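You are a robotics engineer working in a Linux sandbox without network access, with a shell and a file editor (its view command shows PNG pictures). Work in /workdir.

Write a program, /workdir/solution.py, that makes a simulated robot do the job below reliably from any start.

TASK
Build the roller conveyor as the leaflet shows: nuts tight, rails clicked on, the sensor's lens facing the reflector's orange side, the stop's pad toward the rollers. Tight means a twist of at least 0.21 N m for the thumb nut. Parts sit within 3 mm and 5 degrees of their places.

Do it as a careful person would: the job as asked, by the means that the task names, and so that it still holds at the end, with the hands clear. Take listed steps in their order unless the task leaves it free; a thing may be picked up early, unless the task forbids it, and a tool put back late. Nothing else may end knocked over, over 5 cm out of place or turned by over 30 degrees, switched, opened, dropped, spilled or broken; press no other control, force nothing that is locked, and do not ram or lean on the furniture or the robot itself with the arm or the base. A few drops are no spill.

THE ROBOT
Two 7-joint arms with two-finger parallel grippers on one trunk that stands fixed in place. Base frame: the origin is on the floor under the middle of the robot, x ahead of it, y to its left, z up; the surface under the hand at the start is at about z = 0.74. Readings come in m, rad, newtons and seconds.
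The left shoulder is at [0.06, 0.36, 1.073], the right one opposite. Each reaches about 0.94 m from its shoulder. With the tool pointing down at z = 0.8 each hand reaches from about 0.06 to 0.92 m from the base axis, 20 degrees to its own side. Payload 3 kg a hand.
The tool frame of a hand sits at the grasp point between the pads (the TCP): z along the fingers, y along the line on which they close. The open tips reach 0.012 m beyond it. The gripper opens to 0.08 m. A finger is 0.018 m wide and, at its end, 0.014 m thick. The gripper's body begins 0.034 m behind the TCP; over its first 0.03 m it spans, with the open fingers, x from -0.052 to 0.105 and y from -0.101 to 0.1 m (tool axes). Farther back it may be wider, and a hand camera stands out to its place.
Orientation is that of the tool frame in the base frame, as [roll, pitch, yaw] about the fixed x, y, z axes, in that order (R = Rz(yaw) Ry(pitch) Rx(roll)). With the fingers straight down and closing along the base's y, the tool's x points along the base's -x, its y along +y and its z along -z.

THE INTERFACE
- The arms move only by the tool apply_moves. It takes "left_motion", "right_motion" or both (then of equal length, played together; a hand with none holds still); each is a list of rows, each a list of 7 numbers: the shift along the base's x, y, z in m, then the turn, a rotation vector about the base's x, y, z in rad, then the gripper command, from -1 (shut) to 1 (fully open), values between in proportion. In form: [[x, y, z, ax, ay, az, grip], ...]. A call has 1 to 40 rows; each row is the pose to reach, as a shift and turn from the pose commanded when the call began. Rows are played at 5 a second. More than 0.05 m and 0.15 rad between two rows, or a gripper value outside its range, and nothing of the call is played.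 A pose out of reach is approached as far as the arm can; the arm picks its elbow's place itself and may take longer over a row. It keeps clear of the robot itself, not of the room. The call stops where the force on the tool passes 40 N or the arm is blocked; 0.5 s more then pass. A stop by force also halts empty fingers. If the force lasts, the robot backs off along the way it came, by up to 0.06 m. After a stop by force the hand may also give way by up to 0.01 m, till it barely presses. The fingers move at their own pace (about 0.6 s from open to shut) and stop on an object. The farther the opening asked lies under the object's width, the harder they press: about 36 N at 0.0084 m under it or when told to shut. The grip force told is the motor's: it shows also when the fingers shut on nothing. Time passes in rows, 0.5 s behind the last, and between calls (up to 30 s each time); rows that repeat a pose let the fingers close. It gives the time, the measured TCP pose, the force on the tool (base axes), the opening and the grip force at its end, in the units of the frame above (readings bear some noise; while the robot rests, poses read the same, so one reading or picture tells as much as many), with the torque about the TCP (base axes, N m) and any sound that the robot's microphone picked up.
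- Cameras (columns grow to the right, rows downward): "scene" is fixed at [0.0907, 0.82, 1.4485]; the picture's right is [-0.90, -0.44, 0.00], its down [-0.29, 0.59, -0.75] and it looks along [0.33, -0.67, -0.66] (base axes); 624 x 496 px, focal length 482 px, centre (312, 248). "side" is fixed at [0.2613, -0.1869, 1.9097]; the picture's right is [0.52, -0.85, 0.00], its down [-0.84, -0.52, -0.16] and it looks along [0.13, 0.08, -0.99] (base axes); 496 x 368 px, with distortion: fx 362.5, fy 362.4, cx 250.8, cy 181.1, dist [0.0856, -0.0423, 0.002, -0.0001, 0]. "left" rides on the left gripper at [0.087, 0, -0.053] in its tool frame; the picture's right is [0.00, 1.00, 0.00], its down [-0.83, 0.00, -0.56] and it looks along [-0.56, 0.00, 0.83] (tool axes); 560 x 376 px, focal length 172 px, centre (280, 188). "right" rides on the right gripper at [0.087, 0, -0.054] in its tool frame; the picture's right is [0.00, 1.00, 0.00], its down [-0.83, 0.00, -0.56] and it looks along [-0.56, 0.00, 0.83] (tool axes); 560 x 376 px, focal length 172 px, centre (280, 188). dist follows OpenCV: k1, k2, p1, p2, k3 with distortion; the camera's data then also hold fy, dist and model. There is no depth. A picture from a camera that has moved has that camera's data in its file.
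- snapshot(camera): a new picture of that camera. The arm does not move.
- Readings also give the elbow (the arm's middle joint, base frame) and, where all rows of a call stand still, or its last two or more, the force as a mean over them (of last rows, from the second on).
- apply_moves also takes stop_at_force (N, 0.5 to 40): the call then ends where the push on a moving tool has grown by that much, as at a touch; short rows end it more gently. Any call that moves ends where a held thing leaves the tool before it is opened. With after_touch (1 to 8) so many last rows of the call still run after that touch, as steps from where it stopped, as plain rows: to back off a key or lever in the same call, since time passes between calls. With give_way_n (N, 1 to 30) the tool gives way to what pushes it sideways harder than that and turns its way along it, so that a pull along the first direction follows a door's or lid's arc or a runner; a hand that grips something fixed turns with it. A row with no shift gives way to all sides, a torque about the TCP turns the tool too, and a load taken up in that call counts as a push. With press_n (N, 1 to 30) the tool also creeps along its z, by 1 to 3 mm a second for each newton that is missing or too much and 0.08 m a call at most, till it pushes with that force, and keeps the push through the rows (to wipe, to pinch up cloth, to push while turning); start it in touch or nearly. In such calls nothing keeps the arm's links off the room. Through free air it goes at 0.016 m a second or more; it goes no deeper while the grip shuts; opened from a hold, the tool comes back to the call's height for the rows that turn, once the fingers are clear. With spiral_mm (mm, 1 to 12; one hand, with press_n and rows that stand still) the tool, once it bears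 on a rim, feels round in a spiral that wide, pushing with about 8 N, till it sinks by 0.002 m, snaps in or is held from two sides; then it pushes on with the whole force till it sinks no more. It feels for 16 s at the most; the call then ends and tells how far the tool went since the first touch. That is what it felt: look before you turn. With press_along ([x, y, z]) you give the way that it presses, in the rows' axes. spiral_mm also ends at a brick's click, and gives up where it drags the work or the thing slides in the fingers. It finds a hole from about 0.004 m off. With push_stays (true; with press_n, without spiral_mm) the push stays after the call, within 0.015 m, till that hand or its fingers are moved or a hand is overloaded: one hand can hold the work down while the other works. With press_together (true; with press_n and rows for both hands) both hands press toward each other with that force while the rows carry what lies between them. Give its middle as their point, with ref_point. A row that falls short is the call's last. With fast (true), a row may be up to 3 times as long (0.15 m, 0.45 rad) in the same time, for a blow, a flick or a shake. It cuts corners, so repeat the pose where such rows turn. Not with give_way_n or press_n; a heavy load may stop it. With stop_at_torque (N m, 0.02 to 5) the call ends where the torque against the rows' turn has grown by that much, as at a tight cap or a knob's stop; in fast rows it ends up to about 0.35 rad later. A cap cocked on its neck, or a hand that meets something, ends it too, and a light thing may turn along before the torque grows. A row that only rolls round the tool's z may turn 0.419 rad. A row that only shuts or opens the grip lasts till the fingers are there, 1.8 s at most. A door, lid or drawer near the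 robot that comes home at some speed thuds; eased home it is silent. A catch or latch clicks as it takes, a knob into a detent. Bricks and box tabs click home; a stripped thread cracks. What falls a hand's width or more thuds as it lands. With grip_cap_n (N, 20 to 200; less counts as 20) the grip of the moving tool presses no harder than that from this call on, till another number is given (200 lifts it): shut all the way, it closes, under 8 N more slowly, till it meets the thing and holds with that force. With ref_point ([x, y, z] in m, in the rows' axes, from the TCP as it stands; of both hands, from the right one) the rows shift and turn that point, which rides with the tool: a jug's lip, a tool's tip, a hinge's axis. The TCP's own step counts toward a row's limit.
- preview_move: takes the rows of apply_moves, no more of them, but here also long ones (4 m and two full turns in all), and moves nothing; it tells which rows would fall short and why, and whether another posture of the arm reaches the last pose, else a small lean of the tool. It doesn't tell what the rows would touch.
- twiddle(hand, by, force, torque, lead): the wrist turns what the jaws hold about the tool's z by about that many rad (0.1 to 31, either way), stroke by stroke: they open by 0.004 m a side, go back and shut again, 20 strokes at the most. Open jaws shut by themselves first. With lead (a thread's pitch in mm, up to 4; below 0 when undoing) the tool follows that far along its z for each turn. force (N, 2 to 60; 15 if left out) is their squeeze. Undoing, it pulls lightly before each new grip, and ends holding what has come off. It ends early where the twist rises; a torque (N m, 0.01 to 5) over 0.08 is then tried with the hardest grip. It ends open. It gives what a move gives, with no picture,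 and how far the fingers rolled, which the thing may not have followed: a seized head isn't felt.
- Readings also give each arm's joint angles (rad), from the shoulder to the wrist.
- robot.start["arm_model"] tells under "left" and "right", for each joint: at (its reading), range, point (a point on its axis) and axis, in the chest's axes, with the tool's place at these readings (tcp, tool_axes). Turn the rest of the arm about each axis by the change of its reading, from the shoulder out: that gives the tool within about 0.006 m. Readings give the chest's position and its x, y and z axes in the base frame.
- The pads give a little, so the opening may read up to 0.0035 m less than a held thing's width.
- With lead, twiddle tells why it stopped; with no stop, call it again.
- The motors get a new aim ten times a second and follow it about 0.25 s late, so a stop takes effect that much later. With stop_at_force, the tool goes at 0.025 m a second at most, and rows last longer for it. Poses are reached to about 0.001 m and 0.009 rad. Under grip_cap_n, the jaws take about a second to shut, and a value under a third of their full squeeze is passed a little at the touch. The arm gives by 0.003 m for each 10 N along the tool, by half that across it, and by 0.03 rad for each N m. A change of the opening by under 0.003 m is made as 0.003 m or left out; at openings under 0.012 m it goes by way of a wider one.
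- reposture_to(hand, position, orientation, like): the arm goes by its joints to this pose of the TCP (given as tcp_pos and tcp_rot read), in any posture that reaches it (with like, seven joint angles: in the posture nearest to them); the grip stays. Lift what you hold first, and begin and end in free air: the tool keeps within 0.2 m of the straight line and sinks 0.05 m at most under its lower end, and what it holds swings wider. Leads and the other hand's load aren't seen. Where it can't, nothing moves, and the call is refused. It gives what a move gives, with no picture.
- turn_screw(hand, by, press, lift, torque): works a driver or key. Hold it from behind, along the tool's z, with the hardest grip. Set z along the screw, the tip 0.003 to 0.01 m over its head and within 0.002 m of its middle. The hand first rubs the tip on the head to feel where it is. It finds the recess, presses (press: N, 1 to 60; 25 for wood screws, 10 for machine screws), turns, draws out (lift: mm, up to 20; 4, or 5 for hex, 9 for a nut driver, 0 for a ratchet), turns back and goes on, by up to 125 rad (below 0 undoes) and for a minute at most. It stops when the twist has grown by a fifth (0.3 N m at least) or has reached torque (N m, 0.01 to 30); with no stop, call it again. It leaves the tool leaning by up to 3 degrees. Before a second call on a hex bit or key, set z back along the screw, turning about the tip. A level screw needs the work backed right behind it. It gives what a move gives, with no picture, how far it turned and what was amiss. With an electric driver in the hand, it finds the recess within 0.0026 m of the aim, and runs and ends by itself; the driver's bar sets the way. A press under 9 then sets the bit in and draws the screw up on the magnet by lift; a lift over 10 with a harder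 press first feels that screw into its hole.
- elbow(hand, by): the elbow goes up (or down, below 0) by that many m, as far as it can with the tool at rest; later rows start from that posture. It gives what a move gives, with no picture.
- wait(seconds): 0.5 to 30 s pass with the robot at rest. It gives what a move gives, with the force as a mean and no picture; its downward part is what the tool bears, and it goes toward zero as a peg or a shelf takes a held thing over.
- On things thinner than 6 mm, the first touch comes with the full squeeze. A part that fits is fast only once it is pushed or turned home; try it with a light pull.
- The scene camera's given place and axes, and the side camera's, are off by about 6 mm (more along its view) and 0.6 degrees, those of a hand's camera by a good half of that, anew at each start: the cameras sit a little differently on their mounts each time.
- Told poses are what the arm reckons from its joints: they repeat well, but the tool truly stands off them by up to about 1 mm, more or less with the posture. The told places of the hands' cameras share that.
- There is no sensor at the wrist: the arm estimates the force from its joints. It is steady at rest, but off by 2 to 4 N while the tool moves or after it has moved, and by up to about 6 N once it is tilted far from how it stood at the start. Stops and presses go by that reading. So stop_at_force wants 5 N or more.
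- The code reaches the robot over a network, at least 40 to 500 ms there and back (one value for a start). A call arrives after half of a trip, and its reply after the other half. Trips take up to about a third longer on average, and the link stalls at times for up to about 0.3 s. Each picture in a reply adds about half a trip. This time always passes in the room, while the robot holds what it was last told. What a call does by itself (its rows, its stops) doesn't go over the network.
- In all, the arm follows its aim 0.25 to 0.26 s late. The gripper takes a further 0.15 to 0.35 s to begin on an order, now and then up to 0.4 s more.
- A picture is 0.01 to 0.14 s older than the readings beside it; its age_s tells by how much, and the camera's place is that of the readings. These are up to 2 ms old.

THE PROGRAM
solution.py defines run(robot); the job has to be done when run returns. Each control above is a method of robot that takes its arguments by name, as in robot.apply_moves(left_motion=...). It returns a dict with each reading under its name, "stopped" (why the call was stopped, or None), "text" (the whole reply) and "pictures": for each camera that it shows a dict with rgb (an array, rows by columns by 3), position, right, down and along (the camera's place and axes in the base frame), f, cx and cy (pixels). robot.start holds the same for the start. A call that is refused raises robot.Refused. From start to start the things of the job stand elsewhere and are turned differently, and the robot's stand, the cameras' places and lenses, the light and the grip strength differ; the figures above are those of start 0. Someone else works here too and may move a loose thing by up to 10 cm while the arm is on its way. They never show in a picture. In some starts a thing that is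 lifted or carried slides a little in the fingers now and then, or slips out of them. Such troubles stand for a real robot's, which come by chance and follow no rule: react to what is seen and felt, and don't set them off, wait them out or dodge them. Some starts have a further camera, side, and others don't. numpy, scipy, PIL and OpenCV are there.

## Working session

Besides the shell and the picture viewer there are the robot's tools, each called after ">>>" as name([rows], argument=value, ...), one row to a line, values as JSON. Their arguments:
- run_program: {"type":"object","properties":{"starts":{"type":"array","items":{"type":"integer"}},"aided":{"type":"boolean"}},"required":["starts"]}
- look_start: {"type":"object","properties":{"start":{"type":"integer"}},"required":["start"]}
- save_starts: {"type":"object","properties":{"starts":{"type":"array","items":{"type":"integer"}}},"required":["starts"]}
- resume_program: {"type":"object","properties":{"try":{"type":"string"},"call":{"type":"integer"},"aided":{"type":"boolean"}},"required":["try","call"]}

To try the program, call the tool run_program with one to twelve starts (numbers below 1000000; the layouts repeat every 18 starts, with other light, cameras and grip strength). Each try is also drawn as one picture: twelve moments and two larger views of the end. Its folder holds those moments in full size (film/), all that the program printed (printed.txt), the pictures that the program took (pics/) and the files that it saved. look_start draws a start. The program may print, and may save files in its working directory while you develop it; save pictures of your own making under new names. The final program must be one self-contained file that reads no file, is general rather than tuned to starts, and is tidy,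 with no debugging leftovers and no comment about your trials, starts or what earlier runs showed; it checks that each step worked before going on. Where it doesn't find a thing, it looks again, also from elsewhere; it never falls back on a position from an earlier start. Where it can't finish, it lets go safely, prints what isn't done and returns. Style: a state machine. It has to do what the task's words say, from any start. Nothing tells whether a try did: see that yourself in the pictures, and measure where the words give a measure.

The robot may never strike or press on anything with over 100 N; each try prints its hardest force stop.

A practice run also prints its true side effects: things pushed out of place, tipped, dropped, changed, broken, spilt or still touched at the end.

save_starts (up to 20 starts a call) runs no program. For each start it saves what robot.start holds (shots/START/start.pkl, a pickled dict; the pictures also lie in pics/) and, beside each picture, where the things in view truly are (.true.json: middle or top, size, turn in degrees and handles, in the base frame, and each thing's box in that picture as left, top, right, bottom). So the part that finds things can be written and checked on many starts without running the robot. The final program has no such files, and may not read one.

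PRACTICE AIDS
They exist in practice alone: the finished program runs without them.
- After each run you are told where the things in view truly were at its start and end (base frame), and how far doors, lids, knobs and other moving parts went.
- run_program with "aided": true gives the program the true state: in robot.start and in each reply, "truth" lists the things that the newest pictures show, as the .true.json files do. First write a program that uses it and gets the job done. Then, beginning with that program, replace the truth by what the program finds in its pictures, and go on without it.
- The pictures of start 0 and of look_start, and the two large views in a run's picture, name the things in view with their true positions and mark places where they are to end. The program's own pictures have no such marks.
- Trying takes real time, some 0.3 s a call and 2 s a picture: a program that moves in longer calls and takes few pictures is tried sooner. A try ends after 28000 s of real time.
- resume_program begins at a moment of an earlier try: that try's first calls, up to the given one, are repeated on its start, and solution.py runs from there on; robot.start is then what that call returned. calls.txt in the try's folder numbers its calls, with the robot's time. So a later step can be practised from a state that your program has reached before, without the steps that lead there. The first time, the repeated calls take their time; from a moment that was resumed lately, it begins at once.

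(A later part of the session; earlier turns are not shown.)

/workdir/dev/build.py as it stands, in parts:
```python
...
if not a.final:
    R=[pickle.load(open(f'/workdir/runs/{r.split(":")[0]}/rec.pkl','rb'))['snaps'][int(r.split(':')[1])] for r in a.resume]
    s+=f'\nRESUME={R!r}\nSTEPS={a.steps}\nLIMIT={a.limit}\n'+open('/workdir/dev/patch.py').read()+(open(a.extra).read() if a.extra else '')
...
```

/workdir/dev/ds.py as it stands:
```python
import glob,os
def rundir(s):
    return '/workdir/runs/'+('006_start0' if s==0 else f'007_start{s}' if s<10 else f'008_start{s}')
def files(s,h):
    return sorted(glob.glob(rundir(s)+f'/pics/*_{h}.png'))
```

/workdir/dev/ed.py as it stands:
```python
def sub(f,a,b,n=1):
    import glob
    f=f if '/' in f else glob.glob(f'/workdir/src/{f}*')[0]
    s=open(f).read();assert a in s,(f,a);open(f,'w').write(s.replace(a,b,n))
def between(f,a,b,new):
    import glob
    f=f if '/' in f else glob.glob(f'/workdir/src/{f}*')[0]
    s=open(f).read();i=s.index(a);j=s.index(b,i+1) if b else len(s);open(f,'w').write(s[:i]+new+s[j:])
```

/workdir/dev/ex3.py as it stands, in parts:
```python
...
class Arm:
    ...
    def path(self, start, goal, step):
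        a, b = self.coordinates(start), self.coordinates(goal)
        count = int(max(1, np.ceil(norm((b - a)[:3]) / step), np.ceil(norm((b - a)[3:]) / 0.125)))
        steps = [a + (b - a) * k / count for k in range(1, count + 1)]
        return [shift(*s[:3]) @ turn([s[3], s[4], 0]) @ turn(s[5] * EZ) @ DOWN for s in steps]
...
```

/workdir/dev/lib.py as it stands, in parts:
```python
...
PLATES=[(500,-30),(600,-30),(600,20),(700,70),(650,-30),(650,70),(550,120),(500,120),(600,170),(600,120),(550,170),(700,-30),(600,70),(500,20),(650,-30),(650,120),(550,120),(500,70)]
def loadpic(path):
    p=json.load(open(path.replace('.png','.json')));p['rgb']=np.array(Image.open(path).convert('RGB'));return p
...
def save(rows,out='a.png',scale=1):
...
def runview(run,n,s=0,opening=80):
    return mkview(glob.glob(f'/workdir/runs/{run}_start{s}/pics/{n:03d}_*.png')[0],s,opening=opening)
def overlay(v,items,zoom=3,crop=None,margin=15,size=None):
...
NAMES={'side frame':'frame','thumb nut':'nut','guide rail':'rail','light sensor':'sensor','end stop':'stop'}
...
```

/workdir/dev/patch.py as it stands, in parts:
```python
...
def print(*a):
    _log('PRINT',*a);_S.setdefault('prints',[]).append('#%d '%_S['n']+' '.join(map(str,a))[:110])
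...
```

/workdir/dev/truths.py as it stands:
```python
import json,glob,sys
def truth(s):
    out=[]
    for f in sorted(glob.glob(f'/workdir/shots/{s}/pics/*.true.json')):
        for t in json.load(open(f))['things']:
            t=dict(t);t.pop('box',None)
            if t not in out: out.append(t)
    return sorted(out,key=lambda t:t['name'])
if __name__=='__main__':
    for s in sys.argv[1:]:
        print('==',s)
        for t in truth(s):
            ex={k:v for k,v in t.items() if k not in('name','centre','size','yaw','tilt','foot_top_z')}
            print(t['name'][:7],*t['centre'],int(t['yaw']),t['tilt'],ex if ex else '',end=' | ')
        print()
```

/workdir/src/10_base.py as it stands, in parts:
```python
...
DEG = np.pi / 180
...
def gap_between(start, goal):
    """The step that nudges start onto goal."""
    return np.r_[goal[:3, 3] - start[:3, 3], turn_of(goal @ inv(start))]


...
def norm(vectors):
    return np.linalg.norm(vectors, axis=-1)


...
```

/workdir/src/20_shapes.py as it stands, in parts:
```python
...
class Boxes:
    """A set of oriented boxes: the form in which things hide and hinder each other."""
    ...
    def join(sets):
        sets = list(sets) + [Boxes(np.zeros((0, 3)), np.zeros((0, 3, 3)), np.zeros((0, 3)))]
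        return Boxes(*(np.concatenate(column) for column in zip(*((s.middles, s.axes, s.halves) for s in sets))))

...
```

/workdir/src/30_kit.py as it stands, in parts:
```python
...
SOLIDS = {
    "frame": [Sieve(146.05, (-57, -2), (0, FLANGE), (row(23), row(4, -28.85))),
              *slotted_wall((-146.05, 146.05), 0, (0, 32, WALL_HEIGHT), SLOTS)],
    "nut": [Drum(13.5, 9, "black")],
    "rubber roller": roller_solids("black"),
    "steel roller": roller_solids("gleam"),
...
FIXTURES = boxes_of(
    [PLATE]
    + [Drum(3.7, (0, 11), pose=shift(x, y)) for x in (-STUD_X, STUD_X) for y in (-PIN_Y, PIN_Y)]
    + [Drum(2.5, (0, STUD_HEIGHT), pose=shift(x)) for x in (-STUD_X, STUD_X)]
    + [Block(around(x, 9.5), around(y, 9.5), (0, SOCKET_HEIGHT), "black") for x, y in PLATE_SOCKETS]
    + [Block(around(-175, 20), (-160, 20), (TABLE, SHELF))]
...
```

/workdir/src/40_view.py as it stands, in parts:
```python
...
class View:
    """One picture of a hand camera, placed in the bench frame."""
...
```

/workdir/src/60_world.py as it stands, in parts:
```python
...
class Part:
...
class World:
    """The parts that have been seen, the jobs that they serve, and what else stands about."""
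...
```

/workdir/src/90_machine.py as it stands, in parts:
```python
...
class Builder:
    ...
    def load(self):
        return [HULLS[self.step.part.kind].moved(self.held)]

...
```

>>> run_program(starts=[2,5,9,12], aided=true)

```text
start 2: the program ran to its end; ended at 228 s after 144 calls; force stops 0; side effects: none; picture: runs/015_start2/film.png
truly, at the start (base frame, m): side frame middle [0.588, 0.278, 0.766], turned 172.0 degrees; side frame middle [0.582, 0.418, 0.766], turned -17.0 degrees; steel roller middle [0.452, -0.263, 0.756], turned 60.0 degrees; steel roller middle [0.412, 0.068, 0.75], turned 91.0 degrees; steel roller middle [0.619, -0.496, 0.75], turned -171.0 degrees; steel roller middle [0.54, -0.065, 0.763], turned -169.0 degrees; rubber roller middle [0.507, -0.163, 0.763], turned -106.0 degrees; steel roller middle [0.793, -0.249, 0.75], turned 36.0 degrees; rubber roller middle [0.778, -0.153, 0.75], turned -32.0 degrees; steel roller middle [0.633, 0.043, 0.763], turned -148.0 degrees; light sensor middle [0.427, -0.088, 0.788], turned 140.0 degrees; reflector middle [0.371, -0.098, 0.782], turned 100.0 degrees; end stop middle [0.377, -0.172, 0.775], turned 134.0 degrees; thumb nut middle [0.37, 0.295, 0.749], turned -32.0 degrees; guide rail middle [0.569, -0.371, 0.749], turned 0.0 degrees; thumb nut middle [0.424, 0.094, 0.749], turned 49.0 degrees
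truly, at the end (base frame, m): side frame middle [0.673, 0.02, 0.779], turned 90.0 degrees; side frame middle [0.528, 0.02, 0.779], turned -90.0 degrees; steel roller middle [0.452, -0.263, 0.756], turned 60.0 degrees; steel roller middle [0.412, 0.068, 0.75], turned 91.0 degrees; steel roller middle [0.619, -0.496, 0.75], turned -171.0 degrees; steel roller middle [0.374, 0.159, 0.75], turned -179.0 degrees; rubber roller middle [0.507, -0.163, 0.763], turned -106.0 degrees; steel roller middle [0.793, -0.249, 0.75], turned 36.0 degrees; rubber roller middle [0.778, -0.153, 0.75], turned -32.0 degrees; steel roller middle [0.433, 0.191, 0.75], turned -180.0 degrees; light sensor middle [0.427, -0.088, 0.788], turned 140.0 degrees; reflector middle [0.371, -0.098, 0.782], turned 100.0 degrees; end stop middle [0.377, -0.172, 0.775], turned 134.0 degrees; thumb nut middle [0.37, 0.295, 0.749], turned -32.0 degrees; guide rail middle [0.569, -0.371, 0.749], turned 0.0 degrees; thumb nut middle [0.424, 0.094, 0.749], turned 49.0 degrees
calls 144 pics 53 sim 228.1 real 414 cpu 53 3 fails #144 Not done: far nut, near nut, rubber roller in slot 4, rubber roller in slot 2, steel roller in slot 8, steel r

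start 5: the program ran to its end; ended at 349 s after 317 calls; force stops 0; side effects: none; picture: runs/015_start5/film.png
truly, at the start (base frame, m): side frame middle [0.645, 0.342, 0.766], turned 179.0 degrees; side frame middle [0.628, 0.453, 0.766], turned 172.0 degrees; steel roller middle [0.47, -0.218, 0.76], turned 0.0 degrees; steel roller middle [0.55, -0.218, 0.76], turned 0.0 degrees; steel roller middle [0.684, -0.504, 0.75], turned 98.0 degrees; steel roller middle [0.605, 0.122, 0.763], turned -142.0 degrees; rubber roller middle [0.688, 0.053, 0.763], turned 163.0 degrees; steel roller middle [0.651, -0.239, 0.756], turned 108.0 degrees; rubber roller middle [0.436, -0.36, 0.75], turned 4.0 degrees; steel roller middle [0.819, -0.161, 0.75], turned 24.0 degrees; light sensor middle [0.524, 0.215, 0.782], turned -44.0 degrees; reflector middle [0.518, 0.12, 0.782], turned -128.0 degrees; end stop middle [0.458, -0.023, 0.781], turned -5.0 degrees; thumb nut middle [0.511, -0.081, 0.749], turned 101.0 degrees; guide rail middle [0.665, -0.338, 0.749], turned 14.0 degrees; thumb nut middle [0.434, 0.234, 0.749], turned -98.0 degrees
truly, at the end (base frame, m): side frame middle [0.723, 0.07, 0.779], turned 90.0 degrees; side frame middle [0.577, 0.07, 0.779], turned -90.0 degrees; steel roller middle [0.47, -0.218, 0.76], turned 0.0 degrees; steel roller middle [0.55, -0.218, 0.76], turned 0.0 degrees; steel roller middle [0.684, -0.504, 0.75], turned 98.0 degrees; steel roller middle [0.426, 0.333, 0.75], turned -180.0 degrees; rubber roller middle [0.512, 0.357, 0.75], turned -90.0 degrees; steel roller middle [0.651, -0.239, 0.756], turned 108.0 degrees; rubber roller middle [0.436, -0.36, 0.75], turned 4.0 degrees; steel roller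 middle [0.819, -0.161, 0.75], turned 24.0 degrees; light sensor middle [0.524, 0.215, 0.782], turned -44.0 degrees; reflector middle [0.518, 0.12, 0.782], turned -128.0 degrees; end stop middle [0.458, -0.023, 0.781], turned -5.0 degrees; thumb nut middle [0.511, -0.081, 0.749], turned 101.0 degrees; guide rail middle [0.665, -0.338, 0.749], turned 14.0 degrees; thumb nut middle [0.434, 0.234, 0.749], turned -98.0 degrees
calls 317 pics 54 sim 348.7 real 748 cpu 65 1 fails #317 Not done: far nut, near nut, rubber roller in slot 4, rubber roller in slot 2, steel roller in slot 8, steel r

start 9: the program ran to its end; ended at 354 s after 215 calls; force stops 0; side effects: none; picture: runs/015_start9/film.png
truly, at the start (base frame, m): side frame middle [0.571, 0.392, 0.766], turned -180.0 degrees; side frame middle [0.624, 0.498, 0.766], turned -172.0 degrees; steel roller middle [0.42, -0.168, 0.76], turned 0.0 degrees; steel roller middle [0.57, 0.113, 0.763], turned -91.0 degrees; steel roller middle [0.778, 0.105, 0.75], turned 178.0 degrees; steel roller middle [0.551, -0.148, 0.756], turned -96.0 degrees; rubber roller middle [0.474, -0.046, 0.75], turned 2.0 degrees; steel roller middle [0.618, -0.421, 0.75], turned -174.0 degrees; rubber roller middle [0.772, -0.233, 0.75], turned -28.0 degrees; steel roller middle [0.767, -0.065, 0.75], turned -173.0 degrees; light sensor middle [0.471, 0.048, 0.782], turned -159.0 degrees; reflector middle [0.542, -0.088, 0.782], turned -38.0 degrees; end stop middle [0.399, 0.245, 0.775], turned 113.0 degrees; thumb nut middle [0.467, 0.204, 0.749], turned 96.0 degrees; guide rail middle [0.55, -0.27, 0.749], turned 5.0 degrees; thumb nut middle [0.386, -0.013, 0.749], turned 119.0 degrees
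truly, at the end (base frame, m): side frame middle [0.573, 0.392, 0.766], turned -180.0 degrees; side frame middle [0.673, 0.12, 0.779], turned 90.0 degrees; steel roller middle [0.42, -0.168, 0.76], turned 0.0 degrees; steel roller middle [0.766, 0.38, 0.75], turned 0.0 degrees; steel roller middle [0.778, 0.105, 0.75], turned 178.0 degrees; steel roller middle [0.551, -0.148, 0.756], turned -96.0 degrees; rubber roller middle [0.474, -0.046, 0.75], turned 2.0 degrees; steel roller middle [0.618, -0.421, 0.75], turned -174.0 degrees; rubber roller middle [0.772, -0.233, 0.75], turned -28.0 degrees; steel roller middle [0.767, -0.065, 0.75], turned -173.0 degrees; light sensor middle [0.471, 0.048, 0.782], turned -159.0 degrees; reflector middle [0.555, -0.06, 0.76], turned 34.0 degrees; end stop middle [0.399, 0.245, 0.775], turned 113.0 degrees; thumb nut middle [0.467, 0.204, 0.749], turned 96.0 degrees; guide rail middle [0.55, -0.27, 0.749], turned 5.0 degrees; thumb nut middle [0.386, -0.013, 0.749], turned 119.0 degrees
calls 215 pics 58 sim 353.8 real 652 cpu 92 5 fails #215 Not done: near frame, far nut, near nut, rubber roller in slot 4, rubber roller in slot 2, steel roller in slo

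start 12: the program ran to its end; ended at 284 s after 175 calls; force stops 0; side effects: none; picture: runs/015_start12/film.png
truly, at the start (base frame, m): side frame middle [0.569, 0.327, 0.766], turned 2.0 degrees; side frame middle [0.6, 0.418, 0.766], turned -178.0 degrees; steel roller middle [0.38, 0.004, 0.75], turned -172.0 degrees; steel roller middle [0.54, -0.017, 0.763], turned 167.0 degrees; steel roller middle [0.571, -0.405, 0.75], turned 121.0 degrees; steel roller middle [0.635, 0.013, 0.763], turned 113.0 degrees; rubber roller middle [0.412, -0.222, 0.758], turned -9.0 degrees; steel roller middle [0.519, -0.138, 0.75], turned 90.0 degrees; rubber roller middle [0.428, -0.407, 0.75], turned 4.0 degrees; steel roller middle [0.634, -0.081, 0.763], turned -103.0 degrees; light sensor middle [0.425, -0.083, 0.788], turned 28.0 degrees; reflector middle [0.473, 0.167, 0.782], turned -157.0 degrees; end stop middle [0.565, -0.231, 0.781], turned 139.0 degrees; thumb nut middle [0.551, 0.527, 0.749], turned -146.0 degrees; guide rail middle [0.538, -0.303, 0.749], turned -178.0 degrees; thumb nut middle [0.414, 0.188, 0.749], turned -140.0 degrees
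truly, at the end (base frame, m): side frame middle [0.528, 0.071, 0.779], turned -90.0 degrees; side frame middle [0.673, 0.07, 0.779], turned 90.0 degrees; steel roller middle [0.38, 0.004, 0.75], turned -172.0 degrees; steel roller middle [0.672, -0.411, 0.75], turned -180.0 degrees; steel roller middle [0.571, -0.405, 0.75], turned 121.0 degrees; steel roller middle [0.716, 0.511, 0.75], turned 90.0 degrees; rubber roller middle [0.412, -0.222, 0.758], turned -9.0 degrees; steel roller middle [0.519, -0.138, 0.75], turned 90.0 degrees; rubber roller middle [0.428, -0.407, 0.75], turned 4.0 degrees; steel roller middle [0.716, -0.38, 0.75], turned -180.0 degrees; light sensor middle [0.425, -0.083, 0.788], turned 28.0 degrees; reflector middle [0.418, 0.496, 0.782], turned 180.0 degrees; end stop middle [0.565, -0.231, 0.781], turned 139.0 degrees; thumb nut middle [0.551, 0.527, 0.749], turned -146.0 degrees; guide rail middle [0.538, -0.303, 0.749], turned -178.0 degrees; thumb nut middle [0.678, 0.079, 0.767], turned -121.0 degrees
calls 175 pics 60 sim 283.6 real 508 cpu 68 0 fails #175 Not done: far nut, near nut, rubber roller in slot 4, rubber roller in slot 2, steel roller in slot 8, steel r
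```

```bash
cd /workdir && ls runs/015_start12; grep -v -E "found|choose" runs/015_start12/log.txt | cut -c1-190; grep PRINT runs/015_start{2,5,9}/log.txt | cut -c1-200
```

```text
calls.txt
film
film.png
log.txt
pics
printed.txt
rec.pkl
solution.py
 > take_stock #46
   missing {} 54s
   sight stop [48, 50, 52] m0.35 [ -36.1 -299.7   -8.1] y-40.9 t1.5 d [ 1.2 -0.5  0.2  0.1 -0.8 -1.3] terr[ 2.1 -0.5 -1.5] yaw139.0 tilt0
   missing {} 0s
== #53 t102 far frame | steel roller ASIDE right [-59.5 -87.4  17. ] y76.8 t1.0 34 -> [  75.  -475.     4.3] y90.0 t0.0 32 cost 0.5 1s
   sight steel roller [55, 57] m0.40 [-58.7 -87.5   9.9] y77.4 t0.3 d [ 0.8 -0.1 -0.2 -0.6  0.1  0.6] terr[ 1.3 -0.5 -0.4] yaw167.0 tilt4
   feel #59 left 0.4 err [ 0.3 -0.   0.4 -0.   0.2 -0.1] F [1.2, -0.1, 1.0] w33.8
   grip w18.9 g 37.7
   align #62 held d [-4.4 -0.1  1.6 -0.  -5.3  0.4] drift [ 0.  0.  0.  0.  0. -0.] prior terr[ 3.8  1.5 -0.1] yaw180.0 tilt6 post terr[ 4.   5.9 -1.7] 
   align #64 held d [ 0.1 -0.5 -1.  -0.  -2.8  0.2] drift [ 0.  0.  0.  0.  0. -0.] prior terr[ 4.2  6.  -2.4] yaw-179.0 tilt8 post terr[ 4.7  6.  -1.3] 
   feel #66 left 2.7 err [ 0.7 -0.7  2.7  0.4 -0.2 -0.1] F [-0.3, -3.1, 6.7] w18.9
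   sight steel roller [69] m0.37 [  75.5 -479.3   -3. ] y90.7 t0.6 d [ 0.5 -4.3 -0.3 -0.6 -0.   0.7] terr[ 3.5  1.7 -0.3] yaw-180.0 tilt4
== #70 t125 far frame | steel roller ASIDE left [ 34.9 -57.1  16.5] y22.9 t0.3 34 -> [120.  440.    4.3] y0.0 t0.0 32 cost 1.4 3s
   sight steel roller [73, 75] m0.40 [ 34.8 -57.2   9.2] y22.4 t0.1 d [-0.1 -0.1 -0.3 -0.2  0.4 -0.5] terr[-0.2 -0.2 -1.1] yaw113.0 tilt4
   feel #77 left 0.1 err [ 0.7 -0.1  0.1  0.1  0.2  0.2] F [0.9, -0.2, 2.1] w34.2
   grip w18.9 g 38.3
   align #80 held d [-4.  -0.1  2.3 -0.  -8.4  0.4] drift [0. 0. 0. 0. 0. 0.] prior terr[ 2.2 -1.5  1.8] yaw90.0 tilt4 post terr[ 6.2 -1.6 -0.5] 
   align #82 held d [ 2.2  0.5 -3.2  0.  -0.8 -0.1] drift [0. 0. 0. 0. 0. 0.] prior terr[ 6.5 -1.1 -1.2] yaw91.0 tilt8 post terr[ 4.7 -0.6  2.3] 
   #84 STOP stopped in row 8 (left hand): the force on the tool changed by as much as was asked; the c heard None F [1.1, 0.8, 1.4] [121.  439.1   5.8] y0.3 t9.0
   feel #84 left 6.4 err [ 1.1 -0.4  6.4  0.2 -0.2  0. ] F [1.1, 0.8, 1.4] w18.9
   sight steel roller [87] m0.32 [118.3 439.6  -2.8] y0.3 t0.3 d [-1.7 -0.4 -0.1  0.   0.3  0.3] terr[ 2.3 -1.4 -0.1] yaw90.0 tilt4
== #88 t155 far frame | steel roller ASIDE right [  34.6 -150.8   16.6] y166.8 t0.5 34 -> [ 120.  -445.     4.3] y90.0 t0.0 32 cost 1.5 1s
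   sight steel roller [92, 94] m0.37 [  35.  -150.1    9.5] y167.0 t0.1 d [ 0.5  0.7 -0.2 -0.1 -0.4  0.1] terr[ 1.   0.9 -0.8] yaw-103.0 tilt4
   feel #96 left -0.2 err [-0.  -0.  -0.2 -0.3  0.2  0.1] F [-0.1, 0.4, 1.5] w33.9
   grip w18.9 g 38.2
   align #99 held d [-4.6 -0.2  2.1 -0.  -5.   0.1] drift [0. 0. 0. 0. 0. 0.] prior terr[3.3 1.3 0. ] yaw-180.0 tilt4 post terr[ 3.5  5.9 -2.1] 
   align #101 held d [0.5 0.2 2.3 0.  2.6 0. ] drift [0. 0. 0. 0. 0. 0.] prior terr[ 4.   6.1 -3.2] yaw-180.0 tilt6 post terr[ 3.8  5.4 -5.4] 
   feel #103 left 0.5 err [-0.2  0.2  0.5  0.1  0.  -0.2] F [0.9, 0.0, 1.6] w18.9
   sight steel roller [106] m0.41 [ 120.  -447.9   -2.9] y90.3 t0.6 d [-0.  -2.9 -0.2 -0.6 -0.   0.3] terr[ 4.   2.1 -0.2] yaw-180.0 tilt4
== #107 t184 far frame | reflector ASIDE left [-126.3   96.8   62.9] y-69.7 t0.4 48 -> [-180.   424.9   63.3] y-90.0 t0.0 46 cost 1.8 2s
   sight reflector [110, 112] m0.47 [-125.9   95.4  -15. ] y113.1 t0.3 d [ 0.9 -1.2 -1.9 -0.  -0.2  2.8] terr[ 1.2 -1.5 -2.3] yaw-157.0 tilt0
   feel #114 left 0.2 err [ 0.  -0.1  0.2 -0.2  0.1 -0.2] F [1.1, -0.5, 1.8] w48.0
   grip w33.4 g 38.4
   align #117 held d [ 1.2  0.3 -0.9  0.4  1.1 -0. ] drift [ 0.  0. -0.  0. -0. -0.] prior terr[ 1.  -2.2 -1.8] yaw-180.0 tilt1 post terr[ 1.5 -1.8 -0.9] 
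   #119 STOP stopped in row 8 (left hand): the force on the tool changed by as much as was asked; the c heard None F [-0.2, -0.5, 1.1] [-180.8  425.8   60.8] y-90.2 t1.3
   feel #119 left 2.4 err [-0.   0.7  2.4 -0.1 -0.1 -0.1] F [-0.2, -0.5, 1.1] w33.4
   sight reflector [122] m0.56 [-179.8  424.7  -15.2] y90.0 t0.0 d [ 0.2 -0.2 -2.5  0.  -0.  -0. ] terr[ 2.1 -1.3 -2.5] yaw180.0 tilt0
== #123 t209 far frame | frame fit left [  1.7 320.5  31.1] y1.5 t0.6 13 -> [45.  0. 44.] y-90.0 t0.0 16 cost 0.6 1s
   sight frame [125, 127] m0.67 [  2.2 321.5 -13.1] y-178.3 t0.8 d [ 0.3  0.6 -0.1  0.2  0.3  0.2] terr[ 1.4  0.7 -0. ] yaw-178.0 tilt0
   feel #129 left -0.1 err [ 0.3 -0.2 -0.1 -0.1 -0.2 -0.1] F [-0.9, 0.9, 1.8] w13.0
   grip w3.8 g 38.1
   align #132 held d [ 1.8  1.5  0.3 -0.7  0.3 -0.3] drift [-0.2 -0.5 -0.2 -0.   0.   0. ] prior terr[-1.6 -2.3 -0.2] yaw90.0 tilt0 post terr[-0.2 -0.   0. ] 
   #134 STOP stopped in row 9 (left hand): the force on the tool changed by as much as was asked; the c heard None F [-0.3, 0.7, -0.4] [44.2 -2.4 43.4] y-90.2 t0.4
   feel #134 left 3.4 err [ 0.4  0.   3.4 -0.  -0.5  0.1] F [-0.3, 0.7, -0.4] w3.8
   sight frame [137] m0.68 [45.6 -0.5 -0.6] y90.0 t0.7 d [ 0.6 -0.5 -0.6 -0.  -0.7  0. ] terr[-0.2 -0.4 -0.6] yaw90.0 tilt0
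== #138 t233 near frame | frame fit left [-31.2 284.1  31.1] y1.5 t0.6 18 -> [-45.   0.  44.] y-90.0 t0.0 16 cost 0.1 1s
   sight frame [140, 142] m0.70 [-31.1 284.1 -12.8] y1.6 t0.6 d [-0.   0.4  0.2 -0.1  0.1  0.1] terr[ 0.6 -0.1  0.2] yaw2.0 tilt0
   feel #144 left -0.3 err [-0.2 -0.1 -0.3 -0.2 -0.1  0.1] F [0.3, 1.0, 1.9] w17.9
   grip w3.8 g 37.3
   align #147 held d [ 0.6  0.3  1.2  0.5 -0.  -0.3] drift [-0.1  0.  -0.1 -0.1 -0.  -0.1] prior terr[-1.4 -1.   0.5] yaw-90.0 tilt0 post terr[-0.8 -0.7 -0.3] 
   feel #149 left 2.7 err [ 0.3 -0.4  2.7 -0.   0.4 -0.2] F [-0.5, 0.4, 8.1] w3.8
   sight frame [152] m0.67 [-45.2   0.2  -0.7] y-90.3 t0.6 d [-0.2  0.2 -0.7 -0.   0.6 -0.3] terr[-0.4 -0.7 -0.7] yaw-90.0 tilt0
== #153 t256 far nut | nut fit left [-185.8  117.7    8.3] y-45.0 t0.2 41 -> [88.9  0.  30.4] y-30.0 t0.0 39 cost 0.0 1s
   sight nut [155, 157] m0.45 [-185.2  118.2   -3.3] y0.0 t0.1 d [ 0.5  0.5  0.4  0.2  0.3 -0. ] terr[0.8 0.2 0.4] yaw-140.0 tilt0
   feel #159 left -0.2 err [ 0.7  0.4 -0.2  0.1  0.3 -0.2] F [0.0, -0.1, 0.8] w41.0
   grip w26.9 g 37.6
   align #162 held d [-11.8   0.6   5.9  -0.   -5.9  -0. ] drift [-0.  -0.2  0.4  0.  -0.1 -0. ] prior terr[-0.8 -1.8 -0.2] yaw-126.0 tilt0 post terr[ 9.8 -7.  -6.5] 
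   align #164 held d [-1.6 -0.   1.7  0.  -0.7  0. ] drift [-0.1 -0.3  0.2  0.  -0.1 -0. ] prior terr[ 9.2 -6.2 -7.6] yaw-126.0 tilt6 post terr[10.6 -6.7 -9.7] 
   feel #166 left -0.1 err [-0.2  0.  -0.1  0.1 -0.2 -0. ] F [1.0, 0.5, 2.2] w26.9
   sight nut [169] m0.05 [89.4 -0.3 18.4] y0.0 t0.1 d [ 0.5 -0.3 -0.   0.1  0.1  0. ] terr[11.4 -9.3  4.1] yaw-121.0 tilt22
 > search #169
   sight nut [171, 173, 175] m0.21 [77.6  7.1 16. ] y0.0 t0.7 d [-11.3   7.1  -2.4  -0.7  -0.1   0. ] terr[-0.4 -1.9  1.7] yaw-121.0 tilt22
   missing {} 0s
DEV STOP
PRINT Not done: far nut, near nut, rubber roller in slot 4, rubber roller in slot 2, steel roller in slot 8, steel roller in slot 7, steel roller in slot 6, steel roller in slot 5, steel rol
runs/015_start2/log.txt:PRINT approach: the nut is not where it was
runs/015_start2/log.txt:PRINT approach: the nut is not where it was
runs/015_start2/log.txt:PRINT approach: the nut is not where it was
runs/015_start2/log.txt:PRINT Not done: far nut, near nut, rubber roller in slot 4, rubber roller in slot 2, steel roller in slot 8, steel roller in slot 7, steel roller in slot 6, steel roller in slo
runs/015_start5/log.txt:PRINT approach: the frame is not where it was
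runs/015_start5/log.txt:PRINT Not done: far nut, near nut, rubber roller in slot 4, rubber roller in slot 2, steel roller in slot 8, steel roller in slot 7, steel roller in slot 6, steel roller in slo
runs/015_start9/log.txt:PRINT carry: the left arm was stopped: stopped in row 4 (left hand): the held thing left the tool; the commanded pose is now the measured one
runs/015_start9/log.txt:PRINT carry: the left arm was stopped: stopped in row 4 (left hand): the held thing left the tool; the commanded pose is now the measured one
runs/015_start9/log.txt:PRINT set_down: the frame does not go into its place
runs/015_start9/log.txt:PRINT set_down: the frame does not go into its place
runs/015_start9/log.txt:PRINT set_down: the frame does not go into its place
runs/015_start9/log.txt:PRINT Not done: near frame, far nut, near nut, rubber roller in slot 4, rubber roller in slot 2, steel roller in slot 8, steel roller in slot 7, steel roller in slot 6, steel r
```

```bash
cd /workdir && ls runs/015_start12/pics | head -4; ls runs/015_start12/pics | tail -2; cat > dev/rl.py <<'EOF'
from lib import *
class Run:
    def __init__(s,name):
        s.dir=glob.glob('/workdir/runs/'+name.replace('_','_start'))[0];s.name=name
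        d=pickle.load(open(s.dir+'/rec.pkl','rb'));s.rec,s.cal,s.snaps=d['rec'],d['cal'],d['snaps']
        s.v={r[1]:r for r in s.rec if r[0]=='view'};s.start=int(name.split('_')[1]);s.o=np.array((*PLATES[s.start%18],752.7))
    @functools.lru_cache(maxsize=40)
    def view(s,n):
        _,_,h,tool,op,truth=s.v[n]
        v=View(loadpic(f'{s.dir}/pics/{n:03d}_{h}.png'),tool,op,*s.cal[h]);v.n=n;v.truth=truth;v.hand=h;return v
    def of(s,tag): return [r[1:] for r in s.rec if r[0]==tag]
    def truth(s,n,kind,near):
        T=[(np.multiply(t['centre'],1000)-s.o,t['yaw'],t['tilt']) for t in s.v[n][5] or [] if NAMES.get(t['name'],t['name'])==kind]
        return min(T,key=lambda t:norm(t[0]-near)) if T else None
    def world(s,n):
        d=s.snaps[max(k for k in s.snaps if k<=n)];w=World();w.parts=[Part(k,np.array(p),m) for k,p,m in d['parts']]
        for j,(i,f) in zip(w.jobs,d['jobs']): j.part,j.fast=None if i is None else w.parts[i],f
        w.leaflet,w.clutter=(Boxes.join([Boxes(**{k:np.array(v) for k,v in d[n].items()})] if d[n]['halves'] else []) for n in('leaflet','clutter'))
        return w
def runs(*batches): return [Run(os.path.basename(os.path.dirname(f)).replace('_start','_')) for b in batches for f in sorted(glob.glob(f'/workdir/runs/{b}_start*/rec.pkl'))]
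def known(parts): return Boxes.join([FIXTURES]+[Part(k,p).boxes for k,p in parts])
CENTRE={'frame':(0,-27.5,26),'sensor':(2.5,0,42),'reflector':(0,0,42),'stop':(3,0,35)}
def gd(a,b): return gap_between(a,b)/(1,1,1,DEG,DEG,DEG)
EOF
cd dev && python3 - <<'EOF'
from rl import *
r=Run('015_12');ims=[]
for k,n,h,h2,goal,target,job,parts in r.of('align'):
    if n in(62,80,162,117):
        v=r.view(n);ims.append(overlay(v,[(SOLIDS[k],v.tool@h),(SOLIDS[k],v.tool@h2)],crop=(200,60,360,280),zoom=2.2))
save([ims])
EOF
cd ..; grep -v -E "found|choose" runs/015_start9/log.txt | cut -c1-170 | head -48
```

```text
000_left.json
000_left.png
000_right.json
000_right.png
204_left.json
204_left.png
 > take_stock #46
   missing {} 56s
   sight reflector [48, 50, 52] m0.28 [ -58.1 -207.2  -14.1] y-126.1 t0.5 d [ 0.1  0.9 -2.2  0.3 -0.   2.6] terr[-13.  -27.5  20.6] yaw34.0 tilt90
   missing {} 0s
   preview left hand would fall short: row 3 (row 3: the arm would meet the other arm; short by 0.019 m and 0.0 rad; another posture of the arm reaches the last pose)
   preview left hand would fall short: row 4, 5, 6, 7 (row 4: the arm would meet the other arm; short by 0.027 m and 1.257 rad; another posture of the arm reaches the las
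   preview left hand would fall short: row 3 (row 3: the arm would meet the other arm; short by 0.019 m and 0.0 rad; another posture of the arm reaches the last pose)
   preview left hand would fall short: row 3, 4 (row 3: the arm would meet the other arm; short by 0.044 m and 0.0 rad; another posture of the arm reaches the last pose)
== #57 t101 far frame | steel roller ASIDE left [-57.2  -7.   16.8] y-0.5 t0.0 34 -> [165.  287.    4.3] y-90.0 t0.0 32 cost 2.7 4s
   sight steel roller [60, 62] m0.40 [-30.1  -8.2   9.5] y-0.7 t0.1 d [ 0.  -0.9 -0.4  0.   0.1 -0.2] terr[-0.1 -1.2 -0.8] yaw-91.0 tilt4
   feel #64 left -0.2 err [ 0.7 -0.  -0.2  0.  -0.1  0. ] F [0.5, -0.8, -0.2] w34.0
   grip w18.7 g 35.9
   #66 STOP stopped in row 4 (left hand): the held thing left the tool; the commanded pose is now the  heard None F [0.0, -0.3, -0.2] [-57.   -7.7  75.8] y-0.7 t0.0
PRINT carry: the left arm was stopped: stopped in row 4 (left hand): the held thing left the tool; the commanded pose is now the measured one
 > recover #66
   feel #67 left 0.7 err [-0.4  0.5 -0.7  0.   0.   0. ] F [0.9, -0.6, -1.0] w79.9
 > search #67
   sight steel roller [69, 71, 73] m0.23 [-32.1  -7.7  68.4] y-0.3 t0.3 d [-1.5  0.3 -0.5 -0.  -0.3  0.4] terr[-3.1 -0.7 58.1] yaw-92.0 tilt6
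   missing {} 8s
== #74 t127 far frame | steel roller ASIDE left [-1.9 -8.7 16.7] y-2.4 t0.3 34 -> [165.  287.    4.3] y90.0 t0.0 32 cost 1.7 4s
   sight steel roller [76, 78] m0.44 [-28.1  -7.8   9.5] y-3.0 t1.8 d [ 0.9 -0.1 -0.2  0.1  1.5 -0.7] terr[ 0.9 -0.8 -0.8] yaw-92.0 tilt6
   feel #80 left -0.2 err [-0.   0.1 -0.2 -0.1  0.1 -0.2] F [-0.1, -1.8, -0.2] w33.7
   grip w18.7 g 36.2
   align #83 held d [-0.4  0.2  0.1  0.  -2.3 -0. ] drift [ 0.  0.  0.  0.  0. -0.] prior terr[-0.6  0.4 -1.2] yaw0.0 tilt6 post terr[-0.8  0.8 -1.3] 
   feel #85 left 3.1 err [ 0.3  0.1  3.1  0.  -0.2 -0. ] F [-1.2, -1.0, 5.7] w18.7
   sight steel roller [88] m0.41 [165.  260.   -3.1] y90.0 t0.9 d [ 0.   0.  -0.4 -0.9 -0.   0. ] terr[-1.   0.  -0.4] yaw0.0 tilt4
== #89 t159 far frame | frame fit left [ 26.  350.6  30.9] y8.4 t0.4 18 -> [45.  0. 44.] y-90.0 t0.0 16 cost 0.1 2s
   sight frame [91, 93] m0.68 [ 26.2 351.  -13.2] y-171.7 t0.7 d [ 0.4  0.1 -0.2  0.3 -0.1 -0.1] terr[-1.7 -0.1 -0.2] yaw-172.0 tilt0
   feel #95 left 0.3 err [ 0.9 -0.3  0.3 -0.1  0.  -0.3] F [1.0, -0.5, -0.2] w18.4
   grip w3.7 g 35.8
   #97 STOP stopped in row 4 (left hand): the held thing left the tool; the commanded pose is now the  heard None F [-0.5, -1.5, 0.9] [ 26.3 350.6 108.2] y8.0 t0.5
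PRINT carry: the left arm was stopped: stopped in row 4 (left hand): the held thing left the tool; the commanded pose is now the measured one
 > recover #97
   feel #98 left 0.3 err [-0.   0.4 -0.3 -0.   0.1 -0. ] F [-0.2, -0.8, -0.5] w79.6
 > search #98
   sight frame [100, 102, 104] m0.16 [ 27.1 351.6  64.5] y-172.3 t0.3 d [ 1.7  0.7  0.5 -0.4 -0.3 -0.3] terr[-0.7  4.8 77.2] yaw-173.0 tilt0
   missing {} 6s
== #105 t179 far frame | frame fit left [ 25.6 346.   30.6] y7.0 t0.7 18 -> [45.  0. 44.] y-90.0 t0.0 16 cost 0.1 2s
   sight frame [107, 109] m0.68 [ 26.  346.4 -13.4] y-173.0 t0.7 d [ 0.5 -0.1 -0.1  0.  -0.  -0. ] terr[-1.3 -0.6 -0.4] yaw-173.0 tilt0
   feel #111 left -0.6 err [-0.  -0.4 -0.6 -0.1 -0.  -0.1] F [0.3, -2.2, 1.7] w18.0
   grip w3.7 g 36.1
   align #114 held d [ 0.   0.2  0.5 -0.8  0.   0.3] drift [ 0.2  0.2 -0.2 -0.1  0.1  0. ] prior terr[ 0.5  0.1 -0.3] yaw90.0 tilt0 post terr[ 0.  -0.3 -0.2] 
   #116 STOP stopped in row 8 (left hand): the force on the tool changed by as much as was asked; the c heard None F [-0.2, -0.9, -2.4] [45.6 -0.1 43.3] y-89.7 t0.3
   feel #116 left 3.6 err [-0.1 -0.4  3.6 -0.1 -0.6 -0.1] F [-0.2, -0.9, -2.4] w3.7
   sight frame [119] m0.63 [45.7 -0.1 -0.5] y89.9 t0.4 d [ 0.7 -0.1 -0.5 -0.1 -0.4 -0.1] terr[-0.  -0.1 -0.6] yaw90.0 tilt0
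== #120 t207 near frame | frame fit left [-31.  244.1  31. ] y-179.6 t0.6 18 -> [-45.   0.  44.] y-90.0 t0.0 16 cost 0.3 2s
   sight frame [122, 124] m0.69 [-29.5 244.5 -13. ] y-179.8 t0.5 d [ 1.6 -0.1 -0.  -0.  -0.1 -0.2] terr[-0.6 -0.3 -0. ] yaw-180.0 tilt0
   feel #126 left -0.6 err [-0.2  0.1 -0.6 -0.1 -0.   0.2] F [0.3, -0.7, 0.0] w18.0Traceback (most recent call last):
  File "<stdin>", line 5, in <module>
  File "/workdir/dev/rl.py", line 10, in view
    v=View(loadpic(f'{s.dir}/pics/{n:03d}_{h}.png'),tool,op,*s.cal[h]);v.n=n;v.truth=truth;v.hand=h;return v
           ~~~~~~~^^^^^^^^^^^^^^^^^^^^^^^^^^^^^^^^^
  File "/workdir/dev/lib.py", line 11, in loadpic
    p=json.load(open(path.replace('.png','.json')));p['rgb']=np.array(Image.open(path).convert('RGB'));return p
                ~~~~^^^^^^^^^^^^^^^^^^^^^^^^^^^^^^
FileNotFoundError: [Errno 2] No such file or directory: '/workdir/runs/015_start12/pics/062_right.json'
```

View /workdir/v/a.png

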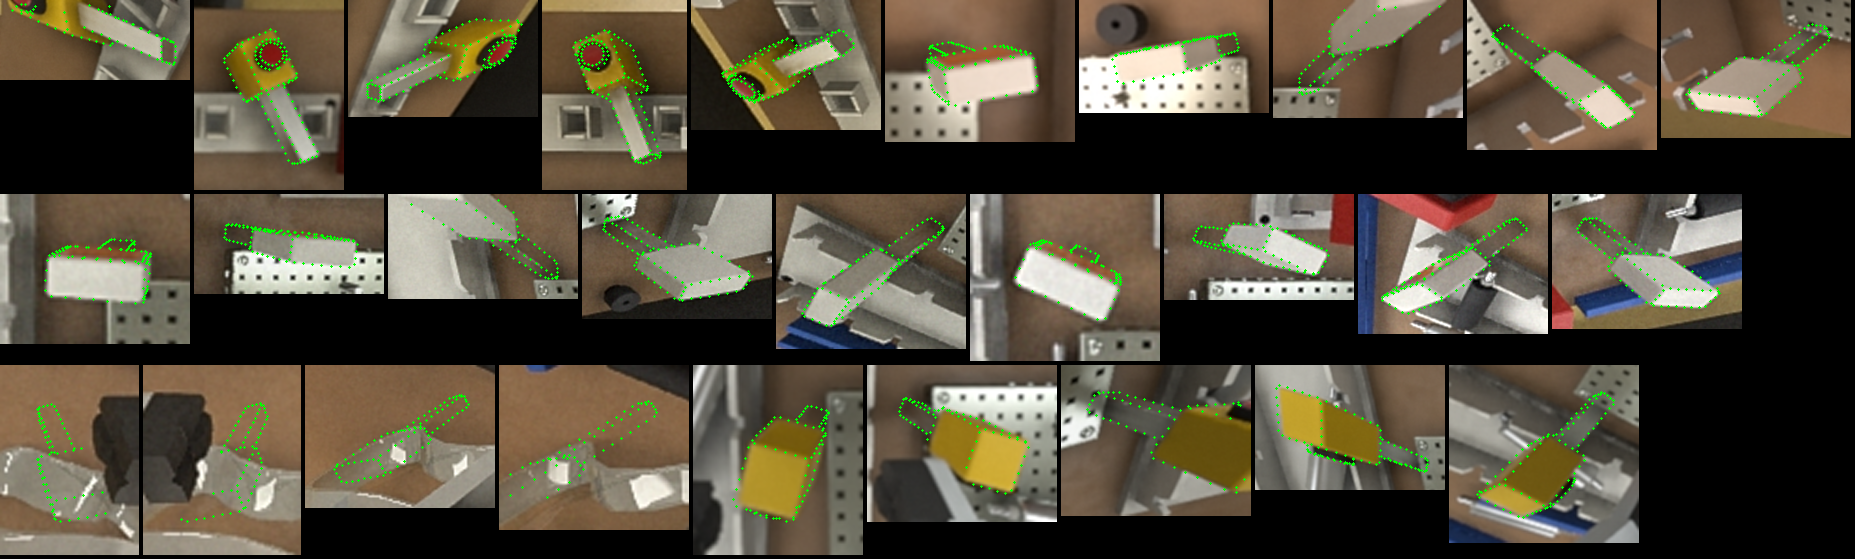

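```bash
cd /workdir && sed -n '1,14p;60,75p' runs/015_start12/calls.txt | cut -c1-150; wc -l runs/015_start12/calls.txt; ls runs/015_start12/pics/*.png | xargs -n1 basename | tr '\n' ' ' | cut -c1-700; grep -c preview runs/015_start5/log.txt; grep -E "preview|==|PRINT" runs/015_start5/log.txt | cut -c1-200 | awk 'NR<5 || /==/'
```

```text
1 0.1 s snapshot
2 0.3 s snapshot
3 3.2 s apply_moves
4 5.5 s apply_moves
5 5.6 s snapshot
6 9.1 s apply_moves
7 9.3 s snapshot
8 12.2 s apply_moves
9 12.3 s snapshot
10 17.7 s apply_moves
11 19.7 s apply_moves
12 19.9 s snapshot
13 22.4 s apply_moves
14 22.6 s snapshot
60 113.0 s apply_moves
61 117.7 s apply_moves
62 117.8 s snapshot
63 119.0 s apply_moves
64 119.1 s snapshot
65 120.3 s apply_moves
66 122.7 s apply_moves
67 124.2 s apply_moves
68 125.7 s apply_moves
69 125.8 s snapshot
70 129.3 s preview_move
71 132.8 s apply_moves
72 136.4 s apply_moves
73 136.6 s snapshot
74 137.9 s apply_moves
75 138.0 s snapshot
175 runs/015_start12/calls.txt
000_left.png 000_right.png 000_scene.png 000_side.png 001_left.png 002_right.png 006_left.png 008_left.png 011_left.png 015_left.png 017_left.png 020_left.png 022_left.png 024_left.png 027_left.png 029_left.png 033_right.png 035_right.png 038_right.png 042_right.png 044_right.png 047_right.png 049_right.png 051_right.png 054_right.png 056_right.png 059_right.png 061_right.png 063_right.png 067_right.png 069_right.png 075_right.png 078_right.png 084_right.png 089_left.png 091_left.png 097_left.png 100_left.png 105_left.png 111_right.png 113_right.png 119_right.png 122_right.png 127_right.png 132_left.png 134_left.png 140_left.png 145_left.png 149_left.png 151_left.png 157_left.png 162_left.pn
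156
   preview left hand would fall short: row 3, 4, 5 (row 3: the arm would meet the other arm; short by 0.019 m and 0.07 rad; another posture of the arm reaches the last pose)
   preview left hand would fall short: row 3, 4, 5, 6, 10 (row 3: the arm would meet the other arm; short by 0.06 m and 0.192 rad; another posture of the arm reaches the last pose)
   preview left hand would fall short: row 4 (row 4: the arm would meet the other arm; short by 0.033 m and 0.0 rad; another posture of the arm reaches the last pose)
   preview left hand would fall short: row 3, 4, 5 (row 3: the arm would meet the other arm; short by 0.019 m and 0.07 rad; another posture of the arm reaches the last pose)
== #166 t111 far frame | frame ASIDE left [ -4.9 244.3  31. ] y-1.4 t0.5 18 -> [ 60.  472.5  31.3] y-0.0 t0.0 16 cost 1.2 5s
== #182 t173 far frame | rubber roller ASIDE left [ 37.9 -17.5  18.9] y-106.3 t0.3 34 -> [-135.   287.8    7. ] y-0.0 t13.0 24 cost 2.4 2s
== #197 t200 far frame | steel roller ASIDE left [-36.8  40.7  16.7] y-52.0 t0.8 34 -> [-225.   246.     4.3] y-90.0 t0.0 32 cost 0.9 1s
== #215 t230 far frame | frame fit left [ 61.2 472.   30.9] y0.3 t0.6 18 -> [45.  0. 44.] y-90.0 t0.0 16 cost 0.1 1s
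== #230 t255 near frame | frame fit left [-25.3 355.1  30.9] y172.3 t10.1 18 -> [-45.   0.  44.] y-90.0 t10.0 16 cost 1.1 1s
== #286 t276 near frame | frame ASIDE left [ 38.5 328.5  30.9] y-4.4 t0.7 18 -> [ 45.  407.5  31.3] y180.0 t0.0 16 cost 0.7 1s
== #302 t319 near frame | frame fit left [ 45.9 408.2  31.1] y-0.4 t10.1 18 -> [-45.   0.  44.] y-90.0 t10.0 16 cost 0.5 1s
```

```bash
cd /workdir/dev && python3 - <<'EOF'
from ed import *
sub('/workdir/dev/rl.py',"loadpic(f'{s.dir}/pics/{n:03d}_{h}.png')","loadpic(s.files[n])")
sub('/workdir/dev/rl.py',"    @functools.lru_cache(maxsize=40)","        s.files=dict(zip(s.v,sorted(glob.glob(s.dir+'/pics/*.png'),key=lambda f:int(os.path.basename(f).split('_')[0]))[-len(s.v):]))\n    @functools.lru_cache(maxsize=40)")
from rl import *
r=Run('015_12');ims=[]
for k,n,h,h2,goal,target,job,parts in r.of('align'):
    if n in(62,80,162,117):
        v=r.view(n);ims.append(overlay(v,[(SOLIDS[k],v.tool@h),(SOLIDS[k],v.tool@h2)],crop=(200,130,360,376),zoom=2.2))
save([ims])
r=Run('015_9')
print([(n,r.truth(n,'reflector',0) and r.truth(n,'reflector',0)[2]) for n in list(r.v)[:26]])
EOF
cd ..; grep -v -E "found|choose" runs/015_start9/log.txt | cut -c1-170 | sed -n '50,56p'; grep -A9 "far nut" runs/015_start2/log.txt | head -10 | cut -c1-170; grep -A7 "== #230" runs/015_start5/log.txt | cut -c1-170
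```

```text
[(1, 0), (2, 0), (5, 0), (7, 0), (9, 0), (12, 0), (14, 0), (16, 0), (18, 0), (20, 0), (22, 0), (24, 0), (27, 0), (29, 0), (31, 0), (34, 0), (36, 0), (38, 0), (40, 0), (42, 0), (44, 0), (46, 0), (48, 0), (50, 0), (52, 90), (60, 90)]
   align #129 held d [ 1.1 -0.7  0.7  0.6  0.1  0.3] drift [ 0.4  0.  -0.1 -0.1 -0.1  0. ] prior terr[ 0.3 -0.9  0.1] yaw-91.0 tilt0 post terr[-0.3  0.1 -0.1] 
   #131 STOP stopped in row 8 (left hand): the force on the tool changed by as much as was asked; the c heard None F [-0.5, 0.1, -2.0] [-44.    0.3  51.1] y-89.8 t1.0
   feel #131 left 10.9 err [ 0.5  1.3 10.9 -0.7  0.3 -0.1] F [-0.5, 0.1, -2.0] w3.7
   #134 STOP stopped in row 8 (left hand): the force on the tool changed by as much as was asked; the c heard None F [-2.2, 2.4, 1.6] [-42.8   0.3  51.2] y-89.4 t0.8
   feel #134 left 11.0 err [ 0.4  1.3 11.  -0.6  0.4  0.3] F [-2.2, 2.4, 1.6] w3.7
   #137 STOP stopped in row 8 (left hand): the force on the tool changed by as much as was asked; the c heard None F [-0.3, 1.2, -1.0] [-45.6  -0.   51.5] y-90.0 t1.0
   feel #137 left 11.3 err [ 0.2  1.  11.3 -0.5  0.  -0.3] F [-0.3, 1.2, -1.0] w3.7
== #109 t185 far nut | nut fit left [-176.4   74.2    7.9] y-90.0 t0.3 41 -> [88.9  0.  30.4] y-30.0 t0.0 39 cost 0.0 1s
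   sight nut [111, 113] m0.24 [-175.4   74.1   -5.5] y-0.0 t0.3 d [ 1.   0.  -1.4  0.  -0.1  0. ] terr[ 0.6  0.1 -1.8] yaw49.0 tilt0
PRINT approach: the nut is not where it was
 > recover #113
   feel #114 left 0.1 err [ 0.3  0.2 -0.1  0.1  0.   0. ] F [0.6, -1.0, 0.9] w41.1
 > search #114
   sight nut [116, 118, 120] m0.32 [-175.8   75.9   -3.8] y-0.0 t0.1 d [ 0.6  1.8  0.3  0.2  0.2 -0. ] terr[ 0.2  1.9 -0.1] yaw49.0 tilt0
   missing {} 0s
.. choose #120
== #121 t198 far nut | nut fit left [-175.7   75.9    8.2] y-90.0 t0.1 41 -> [88.9  0.  30.4] y-30.0 t0.0 39 cost 0.1 1s
== #230 t255 near frame | frame fit left [-25.3 355.1  30.9] y172.3 t10.1 18 -> [-45.   0.  44.] y-90.0 t10.0 16 cost 1.1 1s
   sight frame [232, 234] m0.15 [-24.5 355.  -12.9] y171.7 t0.8 d [ 0.7 -0.6  0.1  0.1  0.  -0.7] terr[-60.6  25.9   0.2] yaw176.0 tilt0
PRINT approach: the frame is not where it was
 > recover #234
   feel #235 left -0.3 err [ 0.3 -0.1  0.3  0.1  0.   0.1] F [0.6, -0.9, -0.5] w18.2
 > search #235
   sight frame [238, 240, 242] m0.12 [-24.6 354.8 -12.3] y171.5 t0.4 d [ 0.6 -0.8  0.8 -1.   0.4 -0.8] terr[-60.4  26.1   0.3] yaw176.0 tilt0
   found frame m0.65 [ 38.5 329.  -13.1] y175.6 t0.7 terr[ 0.6  0.1 -0. ] yaw176.0 tilt0
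```

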